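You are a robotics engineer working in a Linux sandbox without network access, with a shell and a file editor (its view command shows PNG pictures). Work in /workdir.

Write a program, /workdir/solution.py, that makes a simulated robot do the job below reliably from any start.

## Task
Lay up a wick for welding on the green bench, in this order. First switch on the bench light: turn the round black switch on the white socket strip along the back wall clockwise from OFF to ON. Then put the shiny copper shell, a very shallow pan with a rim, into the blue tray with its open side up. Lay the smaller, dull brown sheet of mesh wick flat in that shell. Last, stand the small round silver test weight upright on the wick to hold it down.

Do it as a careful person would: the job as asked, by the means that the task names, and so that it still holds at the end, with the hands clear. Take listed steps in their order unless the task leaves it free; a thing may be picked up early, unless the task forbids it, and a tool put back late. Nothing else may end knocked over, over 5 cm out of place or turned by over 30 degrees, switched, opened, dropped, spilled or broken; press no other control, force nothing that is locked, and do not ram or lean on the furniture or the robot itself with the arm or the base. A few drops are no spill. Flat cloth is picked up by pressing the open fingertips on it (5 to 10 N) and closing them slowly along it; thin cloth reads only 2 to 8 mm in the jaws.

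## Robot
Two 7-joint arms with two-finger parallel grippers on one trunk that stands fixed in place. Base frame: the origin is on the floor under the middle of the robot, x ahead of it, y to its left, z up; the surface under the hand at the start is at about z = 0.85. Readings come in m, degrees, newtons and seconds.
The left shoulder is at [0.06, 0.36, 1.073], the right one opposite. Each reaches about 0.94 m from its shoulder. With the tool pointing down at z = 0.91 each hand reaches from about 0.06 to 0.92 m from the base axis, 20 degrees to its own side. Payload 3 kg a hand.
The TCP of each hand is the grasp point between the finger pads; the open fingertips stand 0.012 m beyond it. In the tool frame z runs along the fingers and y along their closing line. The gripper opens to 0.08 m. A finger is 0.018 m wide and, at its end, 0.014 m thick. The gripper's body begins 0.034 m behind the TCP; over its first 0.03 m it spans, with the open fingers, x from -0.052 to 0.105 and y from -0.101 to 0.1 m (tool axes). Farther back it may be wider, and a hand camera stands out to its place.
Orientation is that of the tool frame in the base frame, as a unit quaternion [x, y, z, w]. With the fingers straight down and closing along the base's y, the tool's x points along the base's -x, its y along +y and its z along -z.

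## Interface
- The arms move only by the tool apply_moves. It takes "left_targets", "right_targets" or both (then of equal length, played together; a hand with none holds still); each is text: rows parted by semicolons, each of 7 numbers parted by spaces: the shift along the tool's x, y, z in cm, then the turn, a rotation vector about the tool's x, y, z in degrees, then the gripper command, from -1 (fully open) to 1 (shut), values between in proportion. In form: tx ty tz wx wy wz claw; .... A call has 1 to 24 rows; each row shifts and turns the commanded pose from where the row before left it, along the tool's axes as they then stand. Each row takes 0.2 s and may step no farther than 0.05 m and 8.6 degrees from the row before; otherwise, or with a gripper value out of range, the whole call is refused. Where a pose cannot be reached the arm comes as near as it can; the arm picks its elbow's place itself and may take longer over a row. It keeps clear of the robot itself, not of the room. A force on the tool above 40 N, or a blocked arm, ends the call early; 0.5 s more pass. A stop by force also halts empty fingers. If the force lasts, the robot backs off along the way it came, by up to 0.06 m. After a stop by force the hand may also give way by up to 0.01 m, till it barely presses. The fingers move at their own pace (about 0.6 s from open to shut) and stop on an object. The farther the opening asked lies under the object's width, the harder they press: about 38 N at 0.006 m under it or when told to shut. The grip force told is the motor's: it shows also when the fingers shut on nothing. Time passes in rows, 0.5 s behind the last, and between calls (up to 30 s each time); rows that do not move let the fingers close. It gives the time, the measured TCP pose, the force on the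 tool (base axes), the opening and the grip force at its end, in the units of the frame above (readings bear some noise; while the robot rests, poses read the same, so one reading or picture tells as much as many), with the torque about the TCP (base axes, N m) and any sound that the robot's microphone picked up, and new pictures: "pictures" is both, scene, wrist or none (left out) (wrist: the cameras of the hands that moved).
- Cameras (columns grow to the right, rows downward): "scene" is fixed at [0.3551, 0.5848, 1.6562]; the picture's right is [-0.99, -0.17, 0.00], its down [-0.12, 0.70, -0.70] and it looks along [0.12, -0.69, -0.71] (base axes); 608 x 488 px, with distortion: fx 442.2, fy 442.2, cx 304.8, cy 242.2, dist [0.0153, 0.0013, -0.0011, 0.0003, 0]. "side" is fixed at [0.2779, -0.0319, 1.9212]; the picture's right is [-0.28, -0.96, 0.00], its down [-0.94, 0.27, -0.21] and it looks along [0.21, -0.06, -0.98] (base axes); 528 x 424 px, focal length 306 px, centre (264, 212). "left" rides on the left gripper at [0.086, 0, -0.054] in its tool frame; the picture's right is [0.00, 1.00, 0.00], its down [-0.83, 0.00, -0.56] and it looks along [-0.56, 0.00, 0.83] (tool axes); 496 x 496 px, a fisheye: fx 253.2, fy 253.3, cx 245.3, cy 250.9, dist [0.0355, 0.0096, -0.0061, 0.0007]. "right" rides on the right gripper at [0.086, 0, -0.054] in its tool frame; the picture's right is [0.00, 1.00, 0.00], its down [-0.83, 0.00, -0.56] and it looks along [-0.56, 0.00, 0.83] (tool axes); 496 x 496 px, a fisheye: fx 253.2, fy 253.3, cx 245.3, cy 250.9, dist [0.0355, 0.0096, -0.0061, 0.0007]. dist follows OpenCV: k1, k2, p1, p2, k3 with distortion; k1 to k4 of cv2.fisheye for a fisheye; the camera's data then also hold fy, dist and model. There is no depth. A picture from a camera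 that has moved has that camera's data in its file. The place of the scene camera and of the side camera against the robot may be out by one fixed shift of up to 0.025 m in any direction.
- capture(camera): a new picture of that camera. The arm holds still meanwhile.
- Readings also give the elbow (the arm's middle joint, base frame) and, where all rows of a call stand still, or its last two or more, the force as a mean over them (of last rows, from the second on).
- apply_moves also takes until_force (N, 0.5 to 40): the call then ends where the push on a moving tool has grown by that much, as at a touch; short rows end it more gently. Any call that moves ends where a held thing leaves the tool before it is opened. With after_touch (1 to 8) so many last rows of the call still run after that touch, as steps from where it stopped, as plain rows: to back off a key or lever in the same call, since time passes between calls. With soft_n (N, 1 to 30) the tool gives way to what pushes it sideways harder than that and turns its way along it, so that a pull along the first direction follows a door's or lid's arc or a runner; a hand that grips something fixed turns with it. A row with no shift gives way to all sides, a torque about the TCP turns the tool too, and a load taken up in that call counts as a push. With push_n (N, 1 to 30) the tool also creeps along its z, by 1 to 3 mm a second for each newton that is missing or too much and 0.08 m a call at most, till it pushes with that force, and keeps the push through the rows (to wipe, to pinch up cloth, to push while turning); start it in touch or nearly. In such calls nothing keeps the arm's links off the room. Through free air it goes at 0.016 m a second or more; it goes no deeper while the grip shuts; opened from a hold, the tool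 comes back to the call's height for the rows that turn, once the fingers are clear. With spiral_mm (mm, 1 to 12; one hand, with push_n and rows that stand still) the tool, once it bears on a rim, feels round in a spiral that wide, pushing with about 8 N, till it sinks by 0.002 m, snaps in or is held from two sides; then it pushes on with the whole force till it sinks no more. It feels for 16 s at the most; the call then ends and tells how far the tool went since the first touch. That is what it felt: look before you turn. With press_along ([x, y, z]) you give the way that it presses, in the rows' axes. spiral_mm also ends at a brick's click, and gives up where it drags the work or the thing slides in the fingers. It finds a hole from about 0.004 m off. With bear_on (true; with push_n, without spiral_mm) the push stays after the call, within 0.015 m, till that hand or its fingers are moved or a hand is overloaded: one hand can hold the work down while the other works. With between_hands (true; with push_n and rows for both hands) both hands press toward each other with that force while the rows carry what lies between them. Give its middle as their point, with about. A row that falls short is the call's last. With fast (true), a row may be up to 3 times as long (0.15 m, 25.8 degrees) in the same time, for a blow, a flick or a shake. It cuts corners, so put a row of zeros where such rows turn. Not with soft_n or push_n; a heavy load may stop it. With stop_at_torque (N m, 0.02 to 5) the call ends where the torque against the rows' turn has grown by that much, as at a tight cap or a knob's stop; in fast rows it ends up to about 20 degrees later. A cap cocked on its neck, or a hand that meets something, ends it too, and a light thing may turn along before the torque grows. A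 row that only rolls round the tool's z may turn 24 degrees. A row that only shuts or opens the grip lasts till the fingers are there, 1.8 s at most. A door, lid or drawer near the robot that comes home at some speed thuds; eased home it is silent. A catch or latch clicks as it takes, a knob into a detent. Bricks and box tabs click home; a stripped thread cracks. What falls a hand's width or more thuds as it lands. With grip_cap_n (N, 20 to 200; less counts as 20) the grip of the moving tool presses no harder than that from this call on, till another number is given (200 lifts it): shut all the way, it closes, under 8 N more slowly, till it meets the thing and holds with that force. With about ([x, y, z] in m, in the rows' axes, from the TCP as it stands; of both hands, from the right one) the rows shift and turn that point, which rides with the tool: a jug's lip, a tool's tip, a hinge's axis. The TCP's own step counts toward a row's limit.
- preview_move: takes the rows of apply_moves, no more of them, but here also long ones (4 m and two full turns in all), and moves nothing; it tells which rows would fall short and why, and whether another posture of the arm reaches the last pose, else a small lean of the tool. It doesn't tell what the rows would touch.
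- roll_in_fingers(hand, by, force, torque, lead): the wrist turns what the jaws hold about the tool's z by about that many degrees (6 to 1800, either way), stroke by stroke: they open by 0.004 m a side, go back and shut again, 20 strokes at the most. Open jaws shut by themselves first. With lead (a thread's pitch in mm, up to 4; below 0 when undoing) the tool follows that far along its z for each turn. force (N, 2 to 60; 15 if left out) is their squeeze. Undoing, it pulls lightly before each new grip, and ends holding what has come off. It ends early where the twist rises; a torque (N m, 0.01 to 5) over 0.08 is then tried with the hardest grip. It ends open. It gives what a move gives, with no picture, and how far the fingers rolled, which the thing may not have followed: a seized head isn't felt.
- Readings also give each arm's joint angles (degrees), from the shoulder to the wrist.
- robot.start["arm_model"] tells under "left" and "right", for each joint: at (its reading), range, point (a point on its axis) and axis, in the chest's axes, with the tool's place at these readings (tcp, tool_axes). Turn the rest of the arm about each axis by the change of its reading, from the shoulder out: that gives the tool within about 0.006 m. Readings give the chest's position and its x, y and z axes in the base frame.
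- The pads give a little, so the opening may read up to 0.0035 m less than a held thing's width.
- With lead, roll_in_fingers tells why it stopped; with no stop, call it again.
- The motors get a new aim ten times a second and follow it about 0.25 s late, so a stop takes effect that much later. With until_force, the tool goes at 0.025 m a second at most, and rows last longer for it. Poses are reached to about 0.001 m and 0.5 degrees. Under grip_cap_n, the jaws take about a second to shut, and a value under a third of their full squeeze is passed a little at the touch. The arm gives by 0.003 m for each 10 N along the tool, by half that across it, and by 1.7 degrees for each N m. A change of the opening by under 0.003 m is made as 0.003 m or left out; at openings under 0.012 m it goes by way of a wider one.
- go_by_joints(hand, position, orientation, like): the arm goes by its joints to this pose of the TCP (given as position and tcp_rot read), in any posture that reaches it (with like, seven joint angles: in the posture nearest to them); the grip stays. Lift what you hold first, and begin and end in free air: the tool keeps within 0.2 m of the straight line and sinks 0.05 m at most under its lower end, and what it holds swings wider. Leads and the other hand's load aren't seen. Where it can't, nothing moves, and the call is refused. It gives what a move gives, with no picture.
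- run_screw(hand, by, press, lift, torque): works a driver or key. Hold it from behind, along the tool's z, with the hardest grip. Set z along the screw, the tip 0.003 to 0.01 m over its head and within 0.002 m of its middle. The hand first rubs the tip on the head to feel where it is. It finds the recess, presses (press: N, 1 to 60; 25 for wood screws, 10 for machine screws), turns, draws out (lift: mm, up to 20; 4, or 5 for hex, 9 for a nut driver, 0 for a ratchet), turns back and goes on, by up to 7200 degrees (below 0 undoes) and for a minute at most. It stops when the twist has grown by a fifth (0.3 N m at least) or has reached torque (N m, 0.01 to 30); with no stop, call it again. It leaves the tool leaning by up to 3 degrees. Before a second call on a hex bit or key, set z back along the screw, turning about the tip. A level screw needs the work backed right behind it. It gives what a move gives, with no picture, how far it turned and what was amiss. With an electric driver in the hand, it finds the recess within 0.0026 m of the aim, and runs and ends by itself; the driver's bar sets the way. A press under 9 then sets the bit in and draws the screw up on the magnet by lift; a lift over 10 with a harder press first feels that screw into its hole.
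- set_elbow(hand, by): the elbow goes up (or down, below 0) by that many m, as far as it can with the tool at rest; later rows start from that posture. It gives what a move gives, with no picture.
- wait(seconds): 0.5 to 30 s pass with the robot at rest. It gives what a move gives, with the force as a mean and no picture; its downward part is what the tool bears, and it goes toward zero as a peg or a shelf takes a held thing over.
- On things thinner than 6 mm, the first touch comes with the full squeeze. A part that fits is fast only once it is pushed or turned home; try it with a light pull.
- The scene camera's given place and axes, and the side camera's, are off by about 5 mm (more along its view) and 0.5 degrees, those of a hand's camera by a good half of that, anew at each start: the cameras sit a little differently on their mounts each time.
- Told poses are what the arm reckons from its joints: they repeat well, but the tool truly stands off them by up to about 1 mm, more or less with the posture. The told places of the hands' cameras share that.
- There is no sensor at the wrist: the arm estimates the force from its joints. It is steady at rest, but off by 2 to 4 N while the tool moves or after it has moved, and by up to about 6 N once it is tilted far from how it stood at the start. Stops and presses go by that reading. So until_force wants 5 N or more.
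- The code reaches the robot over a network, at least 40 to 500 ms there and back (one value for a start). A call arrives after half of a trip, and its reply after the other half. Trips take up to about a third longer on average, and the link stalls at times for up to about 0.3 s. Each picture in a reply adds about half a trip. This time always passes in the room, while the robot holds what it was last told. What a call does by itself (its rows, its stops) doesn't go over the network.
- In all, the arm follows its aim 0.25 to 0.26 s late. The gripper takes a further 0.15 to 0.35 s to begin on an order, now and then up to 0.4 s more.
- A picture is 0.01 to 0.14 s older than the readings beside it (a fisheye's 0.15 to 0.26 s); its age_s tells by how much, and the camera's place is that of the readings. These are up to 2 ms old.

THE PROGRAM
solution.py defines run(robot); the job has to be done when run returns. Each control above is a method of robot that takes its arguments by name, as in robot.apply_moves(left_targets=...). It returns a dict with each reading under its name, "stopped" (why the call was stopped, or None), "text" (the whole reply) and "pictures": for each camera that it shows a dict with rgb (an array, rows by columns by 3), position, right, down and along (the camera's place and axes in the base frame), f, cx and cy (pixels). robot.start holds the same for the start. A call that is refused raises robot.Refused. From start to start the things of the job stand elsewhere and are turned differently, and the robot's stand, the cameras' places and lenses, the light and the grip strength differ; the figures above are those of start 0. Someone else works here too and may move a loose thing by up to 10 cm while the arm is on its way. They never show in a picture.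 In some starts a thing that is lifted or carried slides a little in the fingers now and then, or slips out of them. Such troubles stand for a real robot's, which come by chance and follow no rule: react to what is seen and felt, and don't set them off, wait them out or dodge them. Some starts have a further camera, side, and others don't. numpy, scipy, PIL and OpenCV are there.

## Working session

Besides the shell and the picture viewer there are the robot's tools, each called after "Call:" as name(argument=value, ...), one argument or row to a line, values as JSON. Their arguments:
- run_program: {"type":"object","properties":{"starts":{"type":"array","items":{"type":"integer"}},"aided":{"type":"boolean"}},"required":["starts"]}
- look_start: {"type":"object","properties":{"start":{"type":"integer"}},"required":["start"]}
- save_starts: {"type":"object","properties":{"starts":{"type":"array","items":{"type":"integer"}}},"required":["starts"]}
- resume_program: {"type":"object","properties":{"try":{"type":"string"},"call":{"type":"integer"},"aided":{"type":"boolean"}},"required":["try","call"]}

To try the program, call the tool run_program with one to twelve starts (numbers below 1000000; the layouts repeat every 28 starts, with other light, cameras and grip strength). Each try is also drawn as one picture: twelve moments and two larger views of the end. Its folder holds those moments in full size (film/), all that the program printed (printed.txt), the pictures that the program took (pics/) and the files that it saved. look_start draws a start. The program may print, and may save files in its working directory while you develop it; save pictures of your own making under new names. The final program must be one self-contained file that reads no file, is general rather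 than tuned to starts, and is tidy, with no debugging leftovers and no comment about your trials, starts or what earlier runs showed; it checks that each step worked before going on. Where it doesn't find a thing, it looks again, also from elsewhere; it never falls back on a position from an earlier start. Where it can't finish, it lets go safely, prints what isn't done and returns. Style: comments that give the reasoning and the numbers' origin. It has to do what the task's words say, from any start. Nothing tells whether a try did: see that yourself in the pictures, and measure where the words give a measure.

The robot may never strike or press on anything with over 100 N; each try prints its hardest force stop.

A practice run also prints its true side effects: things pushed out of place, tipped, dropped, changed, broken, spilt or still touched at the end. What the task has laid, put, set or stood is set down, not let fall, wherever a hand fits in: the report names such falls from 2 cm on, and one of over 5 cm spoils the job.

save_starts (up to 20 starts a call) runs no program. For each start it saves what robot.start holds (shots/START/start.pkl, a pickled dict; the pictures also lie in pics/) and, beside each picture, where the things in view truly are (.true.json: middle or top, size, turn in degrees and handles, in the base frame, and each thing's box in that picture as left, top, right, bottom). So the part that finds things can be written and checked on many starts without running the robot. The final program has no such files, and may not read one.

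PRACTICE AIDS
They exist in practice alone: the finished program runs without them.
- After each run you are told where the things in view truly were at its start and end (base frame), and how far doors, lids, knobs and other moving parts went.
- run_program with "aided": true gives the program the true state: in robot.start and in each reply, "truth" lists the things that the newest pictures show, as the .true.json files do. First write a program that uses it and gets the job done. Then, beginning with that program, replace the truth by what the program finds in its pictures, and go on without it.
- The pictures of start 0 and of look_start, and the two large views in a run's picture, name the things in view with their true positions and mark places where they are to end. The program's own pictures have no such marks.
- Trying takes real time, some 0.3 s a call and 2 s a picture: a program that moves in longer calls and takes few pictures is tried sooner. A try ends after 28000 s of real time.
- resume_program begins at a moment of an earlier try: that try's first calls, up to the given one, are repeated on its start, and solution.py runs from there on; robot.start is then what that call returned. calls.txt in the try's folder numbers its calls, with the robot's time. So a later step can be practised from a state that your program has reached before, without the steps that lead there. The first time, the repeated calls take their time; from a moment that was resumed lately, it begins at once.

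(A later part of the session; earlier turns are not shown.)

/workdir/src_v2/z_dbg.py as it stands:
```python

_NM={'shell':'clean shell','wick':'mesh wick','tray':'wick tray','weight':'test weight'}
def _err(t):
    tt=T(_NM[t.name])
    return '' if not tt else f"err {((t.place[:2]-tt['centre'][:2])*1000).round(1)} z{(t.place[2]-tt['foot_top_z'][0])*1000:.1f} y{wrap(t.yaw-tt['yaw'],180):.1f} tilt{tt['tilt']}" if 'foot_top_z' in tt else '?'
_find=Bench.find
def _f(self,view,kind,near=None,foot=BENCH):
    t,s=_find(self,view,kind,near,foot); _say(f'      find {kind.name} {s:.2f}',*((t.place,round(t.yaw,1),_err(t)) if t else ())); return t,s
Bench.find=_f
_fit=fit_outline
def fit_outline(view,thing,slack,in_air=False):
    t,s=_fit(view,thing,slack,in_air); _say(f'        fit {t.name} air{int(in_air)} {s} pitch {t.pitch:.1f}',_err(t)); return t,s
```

View /workdir/dev/m.png

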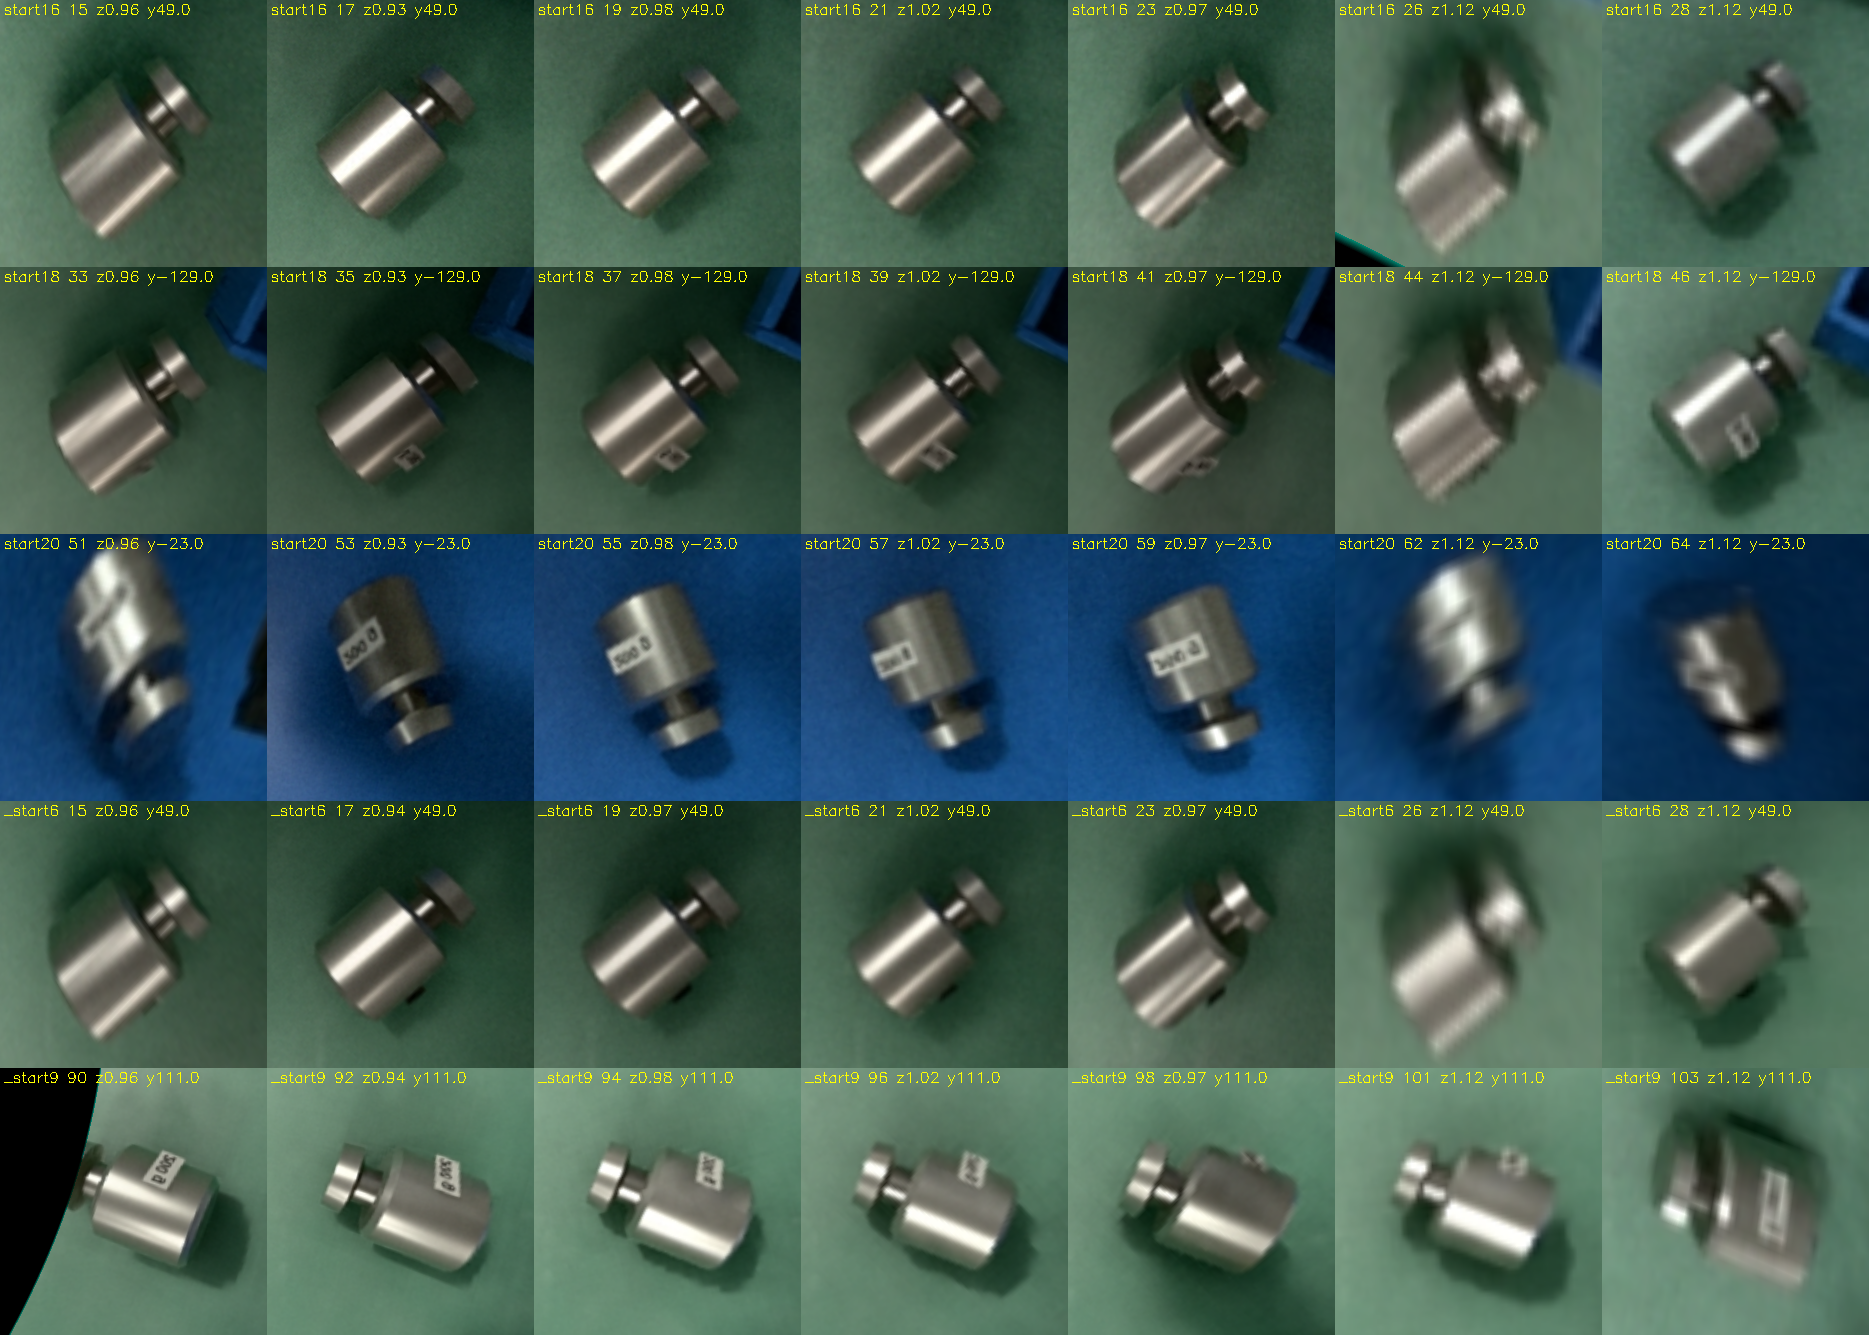

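```bash
cd /workdir && cat dev/build.sh && sh dev/build.sh src/z_dbg.py && wc -l src/*.py && cat src/a_head.py src/d_things.py
```

```text
cd /workdir; cat src/[a-y]_*.py $1 dev/wrap.py > solution.py; cat src/[a-y]_*.py > dev/prog.py
   43 src/a_head.py
   83 src/b_view.py
   69 src/c_knob.py
  243 src/d_things.py
  191 src/e_arm.py
   88 src/f_switch.py
  171 src/g_bench.py
  354 src/h_job.py
   16 src/z_collect.py
   29 src/z_dbg.py
 1287 total
"""Lay up a wick for welding: light on, shell into the tray, wick into the shell, weight on the wick.

Everything is found with the two wrist cameras. Each thing is measured again right before it is gripped or
covered, and each step is checked in a new picture before the next one begins. Lengths are in metres, angles
in degrees, places in the robot's base frame.
"""
import itertools
from dataclasses import dataclass, replace

import cv2
import numpy as np
from scipy import ndimage
from scipy.optimize import least_squares
from scipy.spatial.transform import Rotation

BENCH = 0.850  # height of the bench top
TIP = 0.012  # the fingertips stand this far beyond the TCP
OPEN = 0.080  # full opening of the jaws
UP = np.array([0.0, 0.0, 1.0])


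class Trouble(Exception):
    """A step has gone wrong, or can't be done as planned."""


def turn(axis, degrees):
    return Rotation.from_euler(axis, degrees, degrees=True).as_matrix()


def stance(yaw, pitch=90.0, roll=0.0):
    """Tool axes with the fingers `pitch` below the level, heading `yaw`, rolled clockwise by `roll`."""
    return turn("z", yaw) @ turn("y", pitch - 90) @ np.diag([-1.0, 1.0, -1.0]) @ turn("z", roll)


def wrap(degrees, period=360.0):
    return (degrees + period / 2) % period - period / 2


def disc(radius):
    span = np.arange(-int(radius), int(radius) + 1)
    return (np.hypot(*np.meshgrid(span, span)) <= radius).astype(np.uint8)


# ---------------------------------------------------------------------------------------------- the things, seen

@dataclass(frozen=True, eq=False)
class Thing:
    """A loose thing as a box. `place` is the middle of its underside, `yaw` the heading of its long side."""
    name: str
    colour: str
    length: float
    width: float
    height: float
    brim: float = 0.0  # height of the edge that makes its outline
    corner: float = 0.0  # radius of its upright edges
    place: np.ndarray = None
    yaw: float = 0.0

    @property
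    def axes(self):
        return turn("z", self.yaw)

    def outside(self, points):
        """How far points lie outside its footprint; negative inside."""
        beyond = np.abs((points - self.place) @ self.axes[:, :2]) - [self.length / 2, self.width / 2] + self.corner
        return np.linalg.norm(np.maximum(beyond, 0), axis=-1) + np.minimum(beyond.max(axis=-1), 0) - self.corner

    def distance(self, points):
        """How far points lie beside or above it; negative inside."""
        beside, above = self.outside(points), points[..., 2] - self.place[2] - self.height
        return np.hypot(np.maximum(beside, 0), np.maximum(above, 0)) + np.minimum(np.maximum(beside, above), 0)

    def outline(self):
        """Points round its underside."""
        along = np.linspace(-1, 1, 9)
        ring = [(a, b, 0) for end in (-1, 1) for t in along for a, b in ((end, t), (t, end))]
        return self.place + (np.array(ring) * [self.length / 2, self.width / 2, 0]) @ self.axes.T


# Shell and wick both range from dark brown to white glare with the light, so their sizes tell them apart.
SHELL = Thing("shell", "copper", 0.090, 0.070, 0.0035, brim=0.0013)
WICK = Thing("wick", "copper", 0.076, 0.056, 0.0013, brim=0.0013)
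TRAY = Thing("tray", "blue", 0.220, 0.160, 0.028, brim=0.025)
WEIGHT = Thing("weight", "grey", 0.029, 0.029, 0.044, corner=0.0145)
TRAY_FLOOR = BENCH + 0.004
TRAY_WALL = 0.006
SHELL_RIM = 0.003
PILLAR_PITCH = np.array([0.0145, 0.0176])  # of the 5 by 3 pillars in the shell, which the wick rests on
WEIGHT_KNOB_RADIUS = 0.0102
WEIGHT_SHOULDER = 0.027  # height of the bright edge of the weight's body


def box_corners(low, high):
    return np.array(list(itertools.product(*zip(low, high))))


class BenchView(View):
    """A view of the bench, with a map for each colour: 1 where it is, 0 where not, NaN where the hand hides it."""

    def __init__(self, picture, arm):
        super().__init__(picture, arm.mount_error)
        if arm.tints is None:  # the camera's first view of the bench, from high up, gives its colour cast
            tints, middle = self.tints(), plan_grid((0.3, -0.3), (0.55, 0.2), 0.005, BENCH)
            arm.tints = np.median(tints[GRIPPER_BODY], axis=(0, 1)), np.nanmedian(self.sample(tints, middle), axis=(0, 1))
        grey, mat = arm.tints
        self.shade = np.log(self.rgb.mean(axis=2) + 8)
        self.red, blue = np.moveaxis(self.tints() - grey, 2, 0)
        self.green = grey[0] - mat[0]  # about 0.33; copper lies about 0.45 to the other side of grey
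        white = self.rgb[..., :2].min(axis=2) > 240  # glare on either metal
        maps = {"copper": np.maximum(0.5 + (self.red - 0.03) / 0.3, white),
                "blue": 0.5 + (blue - 0.22) / 0.25,
                "grey": np.maximum(np.minimum(2 + 2.5 * self.red / self.green, 2.5 - 8 * np.maximum(self.red, blue)), white)}
        hidden = self.hidden_by(arm)
        self.maps = {name: np.where(hidden, np.nan, np.clip(m, 0, 1)).astype(np.float32) for name, m in maps.items()}

    def hidden_by(self, arm):
        """The pixels taken up by the fingers, the gripper's body and the black outside the lens's circle."""
        hidden = np.ones(self.rgb.shape[:2], np.uint8)
        cv2.circle(hidden, np.round(self.centre).astype(int).tolist(), 272, 0, -1)
        gap = arm.width / 2
        parts = [box_corners([-0.010, gap - 0.001, -0.012], [0.011, gap + 0.016, 0.013]),
                 np.vstack([box_corners([-0.011, gap + 0.004, -0.012], [0.012, gap + 0.018, -0.008]),
                            box_corners([-0.011, gap + 0.010, -0.036], [0.015, gap + 0.040, -0.026])])]
        for part, mirror in itertools.product(parts, ([1, 1, 1], [1, -1, 1])):
            pixels = self.project(arm.position + (part * mirror) @ arm.axes.T)
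            cv2.fillConvexPoly(hidden, cv2.convexHull(np.round(pixels).astype(np.int32)), 1)
        across = np.linspace(-0.2, 0.2, 41)
        edge = self.project(arm.position + np.outer(across, arm.axes[:, 1]) + arm.axes @ [0.026, 0, -0.035])
        cv2.fillPoly(hidden, [np.round([*edge, (700, 700), (-200, 700)]).astype(np.int32)], 1)
        return hidden > 0

    def shows(self, thing):
        """Whether the whole top of a thing is in view."""
        return not np.isnan(self.sample(self.maps["grey"], thing.outline()[None] + thing.height * UP)).any()

    def hide(self, thing):
        """Counts what a held thing covers as hidden."""
        corners = self.project(np.vstack([thing.outline(), thing.outline() + thing.height * UP]))
        cover = cv2.fillConvexPoly(np.zeros(self.rgb.shape[:2], np.uint8), cv2.convexHull(corners.astype(np.int32)), 1)
        for values in self.maps.values():
            values[cv2.dilate(cover, disc(5)) > 0] = np.nan


def plan_grid(low, high, step, height):
    x, y = np.meshgrid(np.arange(low[0], high[0], step), np.arange(low[1], high[1], step))
    return np.stack([x, y, np.full_like(x, height)], axis=-1)


def band(depth, inner, outer):
    """Template that answers 1 to a colour that fills `inner` inside an outline and none of `outer` outside it."""
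    inside, outside = (-inner[1] < depth) & (depth < -inner[0]), (outer[0] < depth) & (depth < outer[1])
    return (inside / inside.sum() - outside / outside.sum()).astype(np.float32)


def search_outline(view, kind, low, high, foot, allowed):
    """The pose between the corners `low` and `high` that fits a flat box best, with its score of up to 1."""
    step = 0.002 if kind.length < 0.1 else 0.004
    reach = np.hypot(kind.length, kind.width) / 2 + 5 * step
    grid = plan_grid(np.subtract(low, reach), np.add(high, reach), step, foot + 0.7 * kind.brim)
    seen = np.nan_to_num(view.sample(view.maps[kind.colour], grid), nan=0.5)
    span = np.arange(-int(reach / step), int(reach / step) + 1) * step
    x, y = np.meshgrid(span, span)
    barred = ~allowed(grid)
    best, best_score = None, -np.inf
    for yaw in range(0, 180, 5):
        cos, sin = np.cos(np.radians(yaw)), np.sin(np.radians(yaw))
        depth = np.maximum(abs(x * cos + y * sin) - kind.length / 2, abs(y * cos - x * sin) - kind.width / 2) / step
        score = cv2.filter2D(seen, -1, band(depth, (0.5, 3), (1, 3.5)), borderType=cv2.BORDER_REPLICATE) - barred
        cell = np.unravel_index(score.argmax(), score.shape)
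        if score[cell] > best_score:
            best, best_score = replace(kind, place=np.append(grid[cell][:2], foot), yaw=float(yaw)), score[cell]
    return best, best_score


def fit_outline(view, guess, slack):
    """Fits a flat box to its colour's edges, which may be `slack` off. Gives it and the share of each side seen.

    The sides come in the order +x, -x, +y, -y of the box.
    """
    half = np.array([guess.length, guess.width, 0]) / 2
    normals = np.repeat([[1.0, 0, 0], [-1, 0, 0], [0, 1, 0], [0, -1, 0]], 20, axis=0)
    tangents = np.cross(UP, normals)
    spots = normals * half + tangents * (half - 0.008) * np.tile(np.linspace(-1, 1, 20), 4)[:, None]  # not the corners
    pixel = 1000 * np.linalg.norm(guess.place - view.origin) / view.focal[0]  # its size there, in mm
    # How firmly x, y, z (mm) and yaw are held to the guess. The height may give a little, since from close by
    # the box's size tells its distance better than the camera's told place does.
    stiffness = np.array([0.05, 0.05, 3 * pixel, 0.05])

    def posed(change):
        return replace(guess, place=guess.place + change[:3] / 1000, yaw=guess.yaw + change[3])

    thing, change = guess, np.zeros(4)
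    for reach in (slack, slack / 2, slack / 3):
        outward = normals @ thing.axes.T
        # A wall that faces the camera ends the outline at its foot, any other at its top.
        faces_camera = np.sum((view.origin - thing.place - spots @ thing.axes.T) * outward, axis=1) > 0
        rim = spots + np.outer(~faces_camera, UP * thing.brim)
        offsets = np.linspace(-reach, reach, 41)
        probes = (thing.place + rim @ thing.axes.T)[:, None] + offsets[:, None] * outward[:, None]
        level = view.sample(view.maps[thing.colour], probes) - 0.5
        falls = (level[:, :-1] > 0) & (level[:, 1:] <= 0)
        found = np.flatnonzero(falls.any(axis=1))
        if len(found) < 12:
            return guess, np.zeros(4)
        index = np.where(falls, np.abs(offsets[:-1]), np.inf).argmin(axis=1)[found]
        share = level[found, index] / (level[found, index] - level[found, index + 1])
        sights = probes[found, index] + share[:, None] * (probes[found, index + 1] - probes[found, index]) - view.origin

        def misses(change):  # between each line of sight and its side; the colours bleed out by half a pixel
            trial = posed(change)
            across = np.cross(sights, tangents[found] @ trial.axes.T)
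            gaps = np.sum((trial.place + rim[found] @ trial.axes.T - view.origin) * across, axis=1)
            return 1000 * gaps / np.linalg.norm(across, axis=1) + pixel / 2

        change = least_squares(lambda c: np.append(np.arcsinh(2 * misses(c) / pixel) * pixel / 2, stiffness * c), change).x
        thing = posed(change)
    agree = found[np.abs(misses(change)) < 0.5 + 1.2 * pixel]
    return posed(change * [1, 1, 0, 1]), np.bincount(agree // 20, minlength=4) / 20


def shows_pillars(view, shell):
    """Whether the shell lies bare and open side up: the pillars' places are then 3 to 7 times as rough as the rest."""
    spots = plan_grid((-0.036, -0.026), (0.036, 0.026), 0.0005, shell.height)
    shade = view.sample(view.shade, shell.place + spots @ shell.axes.T)
    rough = np.abs(cv2.GaussianBlur(shade, (0, 0), 1.6) - cv2.GaussianBlur(shade, (0, 0), 3.2))
    to_pillar = np.linalg.norm(wrap(spots[..., :2], PILLAR_PITCH), axis=-1)
    return np.median(rough[to_pillar < 0.002]) > 2 * np.median(rough[to_pillar > 0.006])


def search_on_shell(view, shell):
    """The likeliest pose of the wick on or against the shell, and the share of it that sticks out.

    Both have one colour. So the wick is where faint straight edges run round a smooth field, which takes in
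    whatever copper there is outside the shell.
    """
    step, half, margin = 0.0005, 280, 100
    span = np.arange(-half, half + 1) * step
    grid = shell.place + (np.dstack([*np.meshgrid(span, span)]) @ shell.axes[:, :2].T + (SHELL.height + WICK.height) * UP)
    copper = view.sample(view.maps["copper"], grid)
    layers = np.dstack([cv2.medianBlur(np.nan_to_num(view.sample(view.shade, grid)), 5),  # without the mesh's holes
                        np.nan_to_num(2 * copper - 1) * (shell.outside(grid) > 0.0015),
                        cv2.dilate(np.isnan(copper).astype(np.float32), disc(4))])
    size, best = [round(WICK.width / step), round(WICK.length / step)], (-np.inf,)
    for yaw in range(-90, 90, 2):
        turned = cv2.warpAffine(layers, cv2.getRotationMatrix2D((half, half), yaw, 1), layers.shape[:2])
        shade, excess, hidden = cv2.split(turned)
        excess, sides = cv2.blur(excess, size[::-1]), []
        for axis in (0, 1):
            slope = np.abs(ndimage.uniform_filter1d(ndimage.gaussian_filter1d(shade, 1.2, axis, order=1), 15, 1 - axis))
            edge = np.where(hidden > 0, 0.2, slope / (slope + 0.025))  # a strong edge counts little more than a faint one
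            edge = ndimage.uniform_filter1d(edge, size[1 - axis] - 6, 1 - axis)
            field = ndimage.uniform_filter1d(edge, 9, axis)  # taken 2 to 6 mm inside the edge
            sides += [np.roll(edge, way * size[axis] // 2, axis) - np.roll(field, way * (size[axis] // 2 - 8), axis)
                      for way in (-1, 1)]
        score = (2 * excess + np.mean(sides, axis=0) + 0.5 * np.min(sides, axis=0))[margin:-margin, margin:-margin]
        row, column = np.add(np.unravel_index(score.argmax(), score.shape), margin)
        best = max(best, (score.max(), shell.yaw + yaw, span[column], span[row], excess[row, column]))
    _, yaw, x, y, excess = best
    return replace(WICK, place=shell.place + turn("z", yaw) @ [x, y, 0], yaw=yaw), excess


def search_weight(view, kind, low, high, foot, allowed):
    """The likeliest place of the upright weight, with its score of up to 1.

    Its sides mirror whatever it stands on. Only the top of its knob and its shoulder look grey.
    """
    step = 0.001
    span = np.arange(-22, 23) * step
    radius = np.hypot(*np.meshgrid(span, span))
    layers = np.dstack([view.red / view.green / 0.6, view.shade / 0.45]).astype(np.float32)
    score = 0
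    for height, edge, inner, outer, share in ((kind.height, WEIGHT_KNOB_RADIUS, (0.5, 11), (5.5, 10), 0.6),
                                              (WEIGHT_SHOULDER, kind.width / 2, (0.5, 4), (0.5, 4.5), 0.4)):
        grid = plan_grid(np.subtract(low, 0.03), np.add(high, 0.03), step, foot + height)
        # Glare makes the mat look grey too, so a spot also has to stand out from the 7 cm around it.
        odd = 0
        for layer in cv2.split(np.nan_to_num(view.sample(layers, grid))):
            coded = np.clip(60 + 14 * layer, 0, 255).astype(np.uint8)
            odd = np.hypot(odd, (coded.astype(np.float32) - cv2.medianBlur(coded, 71)) / 14)
        seen = np.nan_to_num(view.sample(view.maps["grey"], grid) * np.minimum(odd, 1), nan=0.2)
        score += share * cv2.filter2D(seen, -1, band((radius - edge) / step, inner, outer))
    score -= ~allowed(grid)
    cell = np.unravel_index(score.argmax(), score.shape)
    return replace(kind, place=np.append(grid[cell][:2], foot)), score[cell]
```

```bash
cd /workdir && cat src/e_arm.py src/g_bench.py
```

```text
# ---------------------------------------------------------------------------------------------- the arms

def straight(start, axes, end, end_axes, step):
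    """Rows that lead the TCP along a straight line, by `step` a row."""
    shift = np.asarray(end) - start
    spin = Rotation.from_matrix(axes.T @ end_axes).as_rotvec(degrees=True)
    count = int(max(np.linalg.norm(shift) / step, np.linalg.norm(spin) / 8)) + 1
    frames = axes @ Rotation.from_rotvec(np.outer(np.arange(count) / count, spin), degrees=True).as_matrix()
    return [[*shift @ frame / count, *spin / count] for frame in frames]


def raised(pose, by):
    return pose + [0, 0, by, 0]


class Arm:
    """One arm with its gripper and wrist camera. A `pose` is x, y, z and yaw of the TCP, with the fingers down."""

    def __init__(self, robot, side):
        self.robot, self.side = robot, side
        self.sign = 1 if side == "right" else -1  # the left arm's joints count as the mirror image
        self.shoulder = np.array(robot.start["chest position"]) + [0.06, -0.36 * self.sign, 0]
        self.opening, self.holding = OPEN, None  # the opening asked for, and the thing meant to be in the jaws
        self.mount_error, self.pad_pictures = np.zeros(3), []
        self.tints = None
        self.read(robot.start)
        self.calibrate(robot.start["pictures"][side])

    def read(self, reply):
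        self.position = np.array(reply[self.side + "_position"])
        self.axes = Rotation.from_quat(reply[self.side + "_tcp_rot"]).as_matrix()
        self.width, self.squeeze = reply[self.side + "_gripper_width"], reply[self.side + "_gripper_force"]
        return reply

    def calibrate(self, picture):
        """The camera sits up to 8 mm off its told place. The first pictures with open jaws tell how.

        They are averaged, so that the pads stand out even if one has something black behind it.
        """
        if self.width > OPEN - 0.0005 and len(self.pad_pictures) < 10:
            view = View(picture)
            self.pad_pictures.append(view.lightness())
            self.mount_error = view.find_mount_error(np.mean(self.pad_pictures, axis=0))

    def picture(self):
        """A picture after a still row: pictures are 0.2 s old, and the arm must have been at rest by then."""
        picture = self.play([[0] * 6], pictures="wrist")["pictures"][self.side]
        self.calibrate(picture)
        return picture

    def view(self):
        picture = self.picture()
        return View(picture, self.mount_error)

    def bench_view(self):
        return BenchView(self.picture(), self)

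    def bearing(self, place):
        return np.degrees(np.arctan2(place[1] - self.shoulder[1], place[0] - self.shoulder[0]))

    def reach(self, place):
        return np.hypot(place[0] - self.shoulder[0], place[1] - self.shoulder[1])

    def unwind(self, yaw, place):
        """Of the equal headings of the downward hand, the one in the middle turn of the last joint's range."""
        middle = self.bearing(place) + 45 * self.sign
        return middle + wrap(yaw - middle)

    def can_take(self, pose):
        twist = self.sign * (pose[3] - self.bearing(pose))  # the last joint gives it from -119 to 209
        return 0.17 < self.reach(pose) < 0.79 and -108 < twist < 198

    def strain(self, place, yaw):
        """How awkward a downward pose is, from 0 to about 1; infinite where the arm can't take it."""
        yaw, reach = self.unwind(yaw, place), self.reach(place)
        if not all(self.can_take([*place[:3], yaw + spare]) for spare in (-5, 5)):
            return np.inf
        # Close to the shoulder the elbow is folded to its end, and the force estimate gets poor.
        return abs(yaw - self.bearing(place)) / 300 + ((reach - 0.47) / 0.4) ** 2 + 8 * max(0.35 - reach, 0)

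    @property
    def yaw(self):
        return self.unwind(np.degrees(np.arctan2(-self.axes[0, 1], self.axes[1, 1])), self.position)

    @property
    def pose(self):
        return np.append(self.position, self.yaw)

    def play(self, rows, **options):
        """Plays rows of shift (m) and turn (degrees), 24 to a call, until they end or a call is stopped."""
        claw = 1 - 2 * self.opening / OPEN
        lines = [" ".join(f"{value:.4f}" for value in (*np.multiply(row[:3], 100), *row[3:], claw)) for row in rows]
        for first in range(0, len(lines), 24):
            options[self.side + "_targets"] = "; ".join(lines[first:first + 24])
            reply = self.read(self.robot.apply_moves(**options))
            if reply["stopped"]:
                break
        return reply

    def glide(self, position, axes=None, step=0.03, **options):
        rows = straight(self.position, self.axes, position, self.axes if axes is None else axes, step)
        return self.play(rows, **options)

    def jump(self, position, axes, like):
        """Goes through free air by the joints, ending in the posture nearest to `like`."""
        try:
            reply = self.robot.go_by_joints(hand=self.side, position=np.asarray(position, float).tolist(),
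                                            orientation=Rotation.from_matrix(axes).as_quat().tolist(),
                                            like=np.asarray(like, float).tolist())
        except self.robot.Refused as refusal:
            raise Trouble(f"the {self.side} arm can't get there: {refusal}") from None
        if self.read(reply)["stopped"]:
            raise Trouble(f"the {self.side} arm was stopped: {reply['stopped']}")

    def hover(self, place, yaw, height=1.12):
        """Comes over a place, fingers down and elbow up, high above the welder's box."""
        bearing = self.sign * self.bearing(place)
        like = [bearing, -20, 0, 130, 0, 70, bearing - self.sign * self.unwind(yaw, place)]
        self.jump([place[0], place[1], height], stance(yaw), like)

    def park(self):
        self.hover(self.shoulder + [0.25, -0.18 * self.sign, 0], -20 * self.sign, 1.22)

    def follow(self, legs, **options):
        """Goes through (pose, step) pairs in one run. Tells whether it was stopped."""
        rows, last, axes = [], self.pose, self.axes
        for pose, step in legs:
            if np.linalg.norm(pose[:3] - last[:3]) > 1e-6:
                rows += straight(last[:3], axes, pose[:3], stance(pose[3]), step)
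            else:  # rows that only roll may be longer; a leg of no length is a short rest
                count = int(abs(pose[3] - last[3]) / 20) + 1
                rows += [[0, 0, 0, 0, 0, (last[3] - pose[3]) / count]] * count
            last, axes = pose, stance(pose[3])
        stopped = self.play(rows, **options)["stopped"]
        if self.holding and (not self.holds() or "left the tool" in str(stopped)):
            raise Trouble(f"the {self.holding.name} slipped out of the fingers")
        return stopped

    def go(self, pose, step=0.03, **options):
        """Glides to a pose and makes sure that it got there."""
        pose = np.append(pose[:3], self.yaw + wrap(pose[3] - self.yaw))
        if np.linalg.norm(self.position - pose[:3]) < 0.001 and abs(self.yaw - pose[3]) < 0.6:  # as near as it gets
            return
        for _ in range(2):
            stopped = self.follow([(pose, step)], **options)
            if not stopped and np.linalg.norm(self.position - pose[:3]) < 0.003:
                return
        raise Trouble(f"the {self.side} hand didn't get where it was sent: {stopped}")

    def at_height(self, height):
        """The pose straight above or below the hand."""
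        return raised(self.pose, height - self.position[2])

    def touch_down(self, pose):
        """Lowers the hand till something bears it, gently for the last 4 mm. Gives how far above `pose` that was."""
        pose = np.append(pose[:3], self.yaw + wrap(pose[3] - self.yaw))
        for _ in range(3):  # a stop that comes early may be the force estimate's noise
            height = self.position[2] - pose[2]
            legs = [(raised(pose, height), 0.005), (raised(pose, 0.004), 0.005)] if height > 0.006 else []
            stopped = self.follow([*legs, (raised(pose, -0.004), 0.0007)], until_force=5)
            if not stopped or self.position[2] - pose[2] < 0.0015 or height - (self.position[2] - pose[2]) < 0.002:
                break
        return self.position[2] - pose[2]

    def level_tips(self):
        """Touches down anew till both fingertips rest on the ground.

        A slant of 0.2 degrees lets the higher one ride over a thin plate's edge. Pressing is no cure, since the
        pads then catch on the mat as they close.
        """
        pose = self.pose
        for _ in range(10):
            if abs(np.degrees(self.axes[2, 1])) < 0.1:
                return
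            self.follow([(raised(pose, 0.005), 0.005)])
            self.touch_down(pose)
            self.play([[0] * 6])

    def open(self, width=OPEN):
        self.opening, self.holding = min(width, OPEN), None
        self.play([[0] * 6])

    def shut(self, width, force):
        """Squeezes something of that width. On nothing, the jaws end plainly narrower."""
        self.opening = max(width - 0.012, 0)
        self.play([[0] * 6], grip_cap_n=force)

    def holds(self):
        return self.squeeze > 5 and -0.004 < self.width - self.holding.width < 0.002  # the pads give by up to 3.5 mm


# ---------------------------------------------------------------------------------------------- the bench

# The spot welder is bolted to the bench, so it stands in a fixed place from the light switch:
# name, x from, x to, y from, y to (all from the switch's foot), height above the bench.
WELDER = [("box", -0.381, -0.138, -0.311, -0.089, 0.157), ("power knob", -0.410, -0.380, -0.220, -0.180, 0.080),
          ("feet", -0.381, -0.138, -0.335, -0.062, 0.005), ("base plate", -0.390, -0.140, -0.520, -0.340, 0.050),
          ("head", -0.340, -0.140, -0.500, -0.380, 0.280), ("lever", -0.290, -0.230, -0.510, -0.460, 0.450)]
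MAT_LOW, MAT_HIGH = np.array([-0.718, -0.60]), np.array([-0.22, 0.32])  # front and left edge, and as far as is searched
ROOMY = 0.012  # more room than this is worth no detour
CARRY = BENCH + TRAY.height + 0.012  # a carried thing's underside passes this high, just over the tray's rim


def hand_points(width):
    """Points on the underside of the gripper, in tool axes, with the jaws at `width`."""
    profile = np.array([(0, TIP), (0.014, TIP), (0.016, -0.008), (0.040, -0.032)])  # outwards and up along a finger
    profile = np.vstack([np.linspace(a, b, 6) for a, b in zip(profile, profile[1:])])
    fingers = [(x, side * (width / 2 + out), z) for x in (-0.010, 0.010) for side in (-1, 1) for out, z in profile]
    body = [(x, y, -0.034) for x in np.linspace(-0.03, 0.03, 5) for y in np.linspace(-0.101, 0.101, 15)]
    camera = [(x, y, -0.034) for x in (-0.052, 0.045, 0.06, 0.075, 0.09, 0.105) for y in (-0.02, 0, 0.02)]
    return np.array(fingers + body + camera)


class Bench:
    """What stands where on the bench, as last seen."""

    def __init__(self, switch):
        self.low, self.high = switch[:2] + MAT_LOW, switch[:2] + MAT_HIGH
        self.welder = [Thing(name, "", x1 - x0, y1 - y0, height,
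                             place=np.array([switch[0] + (x0 + x1) / 2, switch[1] + (y0 + y1) / 2, BENCH]))
                       for name, x0, x1, y0, y1, height in WELDER]
        self.things = {}

    def on_mat(self, points):
        inside = np.all((self.low < points[..., :2]) & (points[..., :2] < self.high), axis=-1)
        return inside & np.all([part.outside(points) > 0.012 for part in self.welder], axis=0)

    def obstacles(self, *apart):
        """Everything but the named things, with the tray as its four walls."""
        found = self.welder + [thing for name, thing in self.things.items() if name not in (*apart, "tray")]
        tray = self.things["tray"]
        for side in (-1, 1):
            found += [replace(tray, length=TRAY_WALL, place=tray.place + tray.axes[:, 0] * side * (tray.length - TRAY_WALL) / 2),
                      replace(tray, width=TRAY_WALL, place=tray.place + tray.axes[:, 1] * side * (tray.width - TRAY_WALL) / 2)]
        return found

    def room(self, poses, points, *apart):
        """The room that tool points have in each of these poses."""
        poses = np.atleast_2d(poses)
        cloud = poses[:, None, :3] + points @ (turn("z", poses[:, 3]) @ stance(0)).transpose(0, 2, 1)
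        # The welder is known to a few millimetres only, and its knob must not be brushed.
        return np.min([thing.distance(cloud).min(axis=1) - 0.005 * (thing in self.welder)
                       for thing in self.obstacles(*apart)], axis=0)

    def ground(self, thing):
        """The height of what a thing would lie on at its place."""
        tray, shell = self.things.get("tray"), self.things.get("shell")
        if tray is None or thing.name == "tray" or tray.outside(thing.place) > 0:
            return BENCH
        if shell is None or thing.name == "shell" or shell.outside(thing.place) > 0:
            return TRAY_FLOOR
        return TRAY_FLOOR + SHELL.height + WICK.height * (thing.name == "weight")

    def note(self, thing):
        self.things[thing.name] = replace(thing, place=np.append(thing.place[:2], self.ground(thing)))

    def in_place(self, kind):
        """Whether a thing, as last seen, is where the job wants it."""
        below, margin = {SHELL: ("tray", TRAY_WALL), WICK: ("shell", SHELL_RIM + 0.0005), WEIGHT: ("wick", 0.005)}[kind]
        return self.things[below].outside(self.things[kind.name].outline()).max() < -margin

    def leans(self, thing):
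        """Whether a plate reaches over one of the tray's walls."""
        depth = self.things["tray"].outside(thing.outline())
        return depth.min() < 0 and depth.max() > -TRAY_WALL

    def find(self, view, kind, near=None, foot=BENCH):
        """Searches a view for a thing, within 12 cm of `near` or all over the mat. Gives it, or None, and its score."""
        low, high = (self.low, self.high) if near is None else (near[:2] - 0.12, near[:2] + 0.12)
        search = search_weight if kind is WEIGHT else search_outline
        thing, score = search(view, kind, low, high, foot, self.on_mat)
        if self.ground(thing) != foot:
            thing, score = search(view, kind, thing.place[:2] - 0.02, thing.place[:2] + 0.02, self.ground(thing), self.on_mat)
        if kind is WEIGHT:
            return (thing if score > 0.5 else None), score
        thing, sides = fit_outline(view, thing, 0.018 if kind is TRAY else 0.006)
        # A wick's outline fits two sides of the shell, so a true find needs a third.
        return (thing if score > 0.68 and np.sort(sides)[1] > 0.3 else None), score

    def update(self, view, kind):
        """Looks for a known thing about where it was. Tells whether it was seen."""
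        place = self.things[kind.name].place
        thing, _ = self.find(view, kind, place, place[2])
        if thing:
            self.things[kind.name] = thing
        return thing is not None

    def confirm(self, view, kind):
        """Measures a flat thing anew by what the hand leaves in view. Tells whether it is still there."""
        known, slack = self.things[kind.name], 0.012 if kind is TRAY else 0.006
        thing, sides = fit_outline(view, known, slack)
        seen = sides[:2].max() > 0.25 and sides[2:].max() > 0.1 and np.linalg.norm(thing.place - known.place) < slack
        if seen:
            self.things[kind.name] = thing
        return seen

    def update_on_shell(self, view):
        """Looks for the wick on the shell, from close by. Tells whether it is there."""
        shell = self.things["shell"]
        if np.linalg.norm(view.origin - shell.place) > 0.21 or not view.shows(shell):
            return False
        wick, excess = search_on_shell(view, shell)
        seen = excess > 0.04 or not shows_pillars(view, shell)
        if seen:
            self.note(wick)
        return seen

    def update_leaning(self, view, kind):
        """Looks for a plate that has come to lie on the tray's wall, where its outline fits only roughly."""
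        tray, other = self.things["tray"], self.things["wick" if kind is SHELL else "shell"]
        thing, score = search_outline(view, kind, tray.place[:2] - 0.17, tray.place[:2] + 0.17, BENCH + TRAY.height / 2,
                                      lambda points: (abs(tray.outside(points)) < 0.05) & (other.outside(points) > 0))
        seen = score > 0.4 and self.leans(thing)
        if seen:
            self.note(thing)
        return seen

    def spot(self, view, kind):
        """Looks for a thing that has been handled, and so may lie anyhow. Tells whether it was seen."""
        return (self.update(view, kind) or kind is WICK and self.update_on_shell(view)
                or kind is not WEIGHT and self.update_leaning(view, kind))

    def survey(self, arms, kinds):
        """Finds these things anew from high up, looking from more places for as long as one is missing."""
        missing = list(kinds)
        for x, y, height, yaw in ((0.38, 0.20, 1.12, 0), (0.33, 0.33, 1.10, 25), (0.47, 0.17, 1.10, -15), (0.40, 0.27, 1.22, 50)):
            views = []
            for arm in sorted(arms, key=lambda arm: -arm.sign * arm.position[1]):  # first the one that may be in the way
                arm.hover([x, -arm.sign * y], arm.sign * yaw, height)
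                views.append(arm.bench_view())
            for kind in list(missing):
                found = [(score, thing) for thing, score in (self.find(view, kind) for view in views) if thing]
                if found:
                    self.note(max(found, key=lambda item: item[0])[1])
                if found or kind.name in self.things and kind is not TRAY and any(self.spot(view, kind) for view in views):
                    missing.remove(kind)
            if not missing:
                return
        raise Trouble("not found: " + ", ".join(kind.name for kind in missing))

    def route(self, arm, start, end, points, load):
        """Level poses that take a load from `start` to `end`: clear of everything, and over as little as may be."""
        stops = [start[:3], end[:3], *plan_grid(self.low + 0.04, self.high, 0.05, start[2]).reshape(-1, 3)]
        stops.sort(key=lambda stop: np.linalg.norm(stop - start[:3]) + np.linalg.norm(stop - end[:3]))
        below, ways = self.obstacles(load.name, "shell"), []
        for stop in stops:  # the hand turns at the stop
            corners = np.array([start, [*stop, start[3]], [*stop, end[3]], end])
            if not all(arm.can_take(corner) for corner in corners[1:3]):
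                continue
            poses = np.vstack([np.linspace(a, b, 2 + int(np.linalg.norm((b - a) / [0.016, 0.016, 1, 8])))
                               for a, b in zip(corners, corners[1:])])
            room = self.room(poses, points, load.name)
            over = sum(np.sum(thing.outside(poses[:, :3]) < load.length / 2) for thing in below)
            if room.min() > 0.002:
                ways.append((len(poses) + 3 * over + 1000 * np.maximum(ROOMY - room, 0).sum(), corners))
            if len(ways) == 25:
                break
        if not ways:
            raise Trouble("no clear way across the bench")
        return min(ways, key=lambda way: way[0])[1]
```

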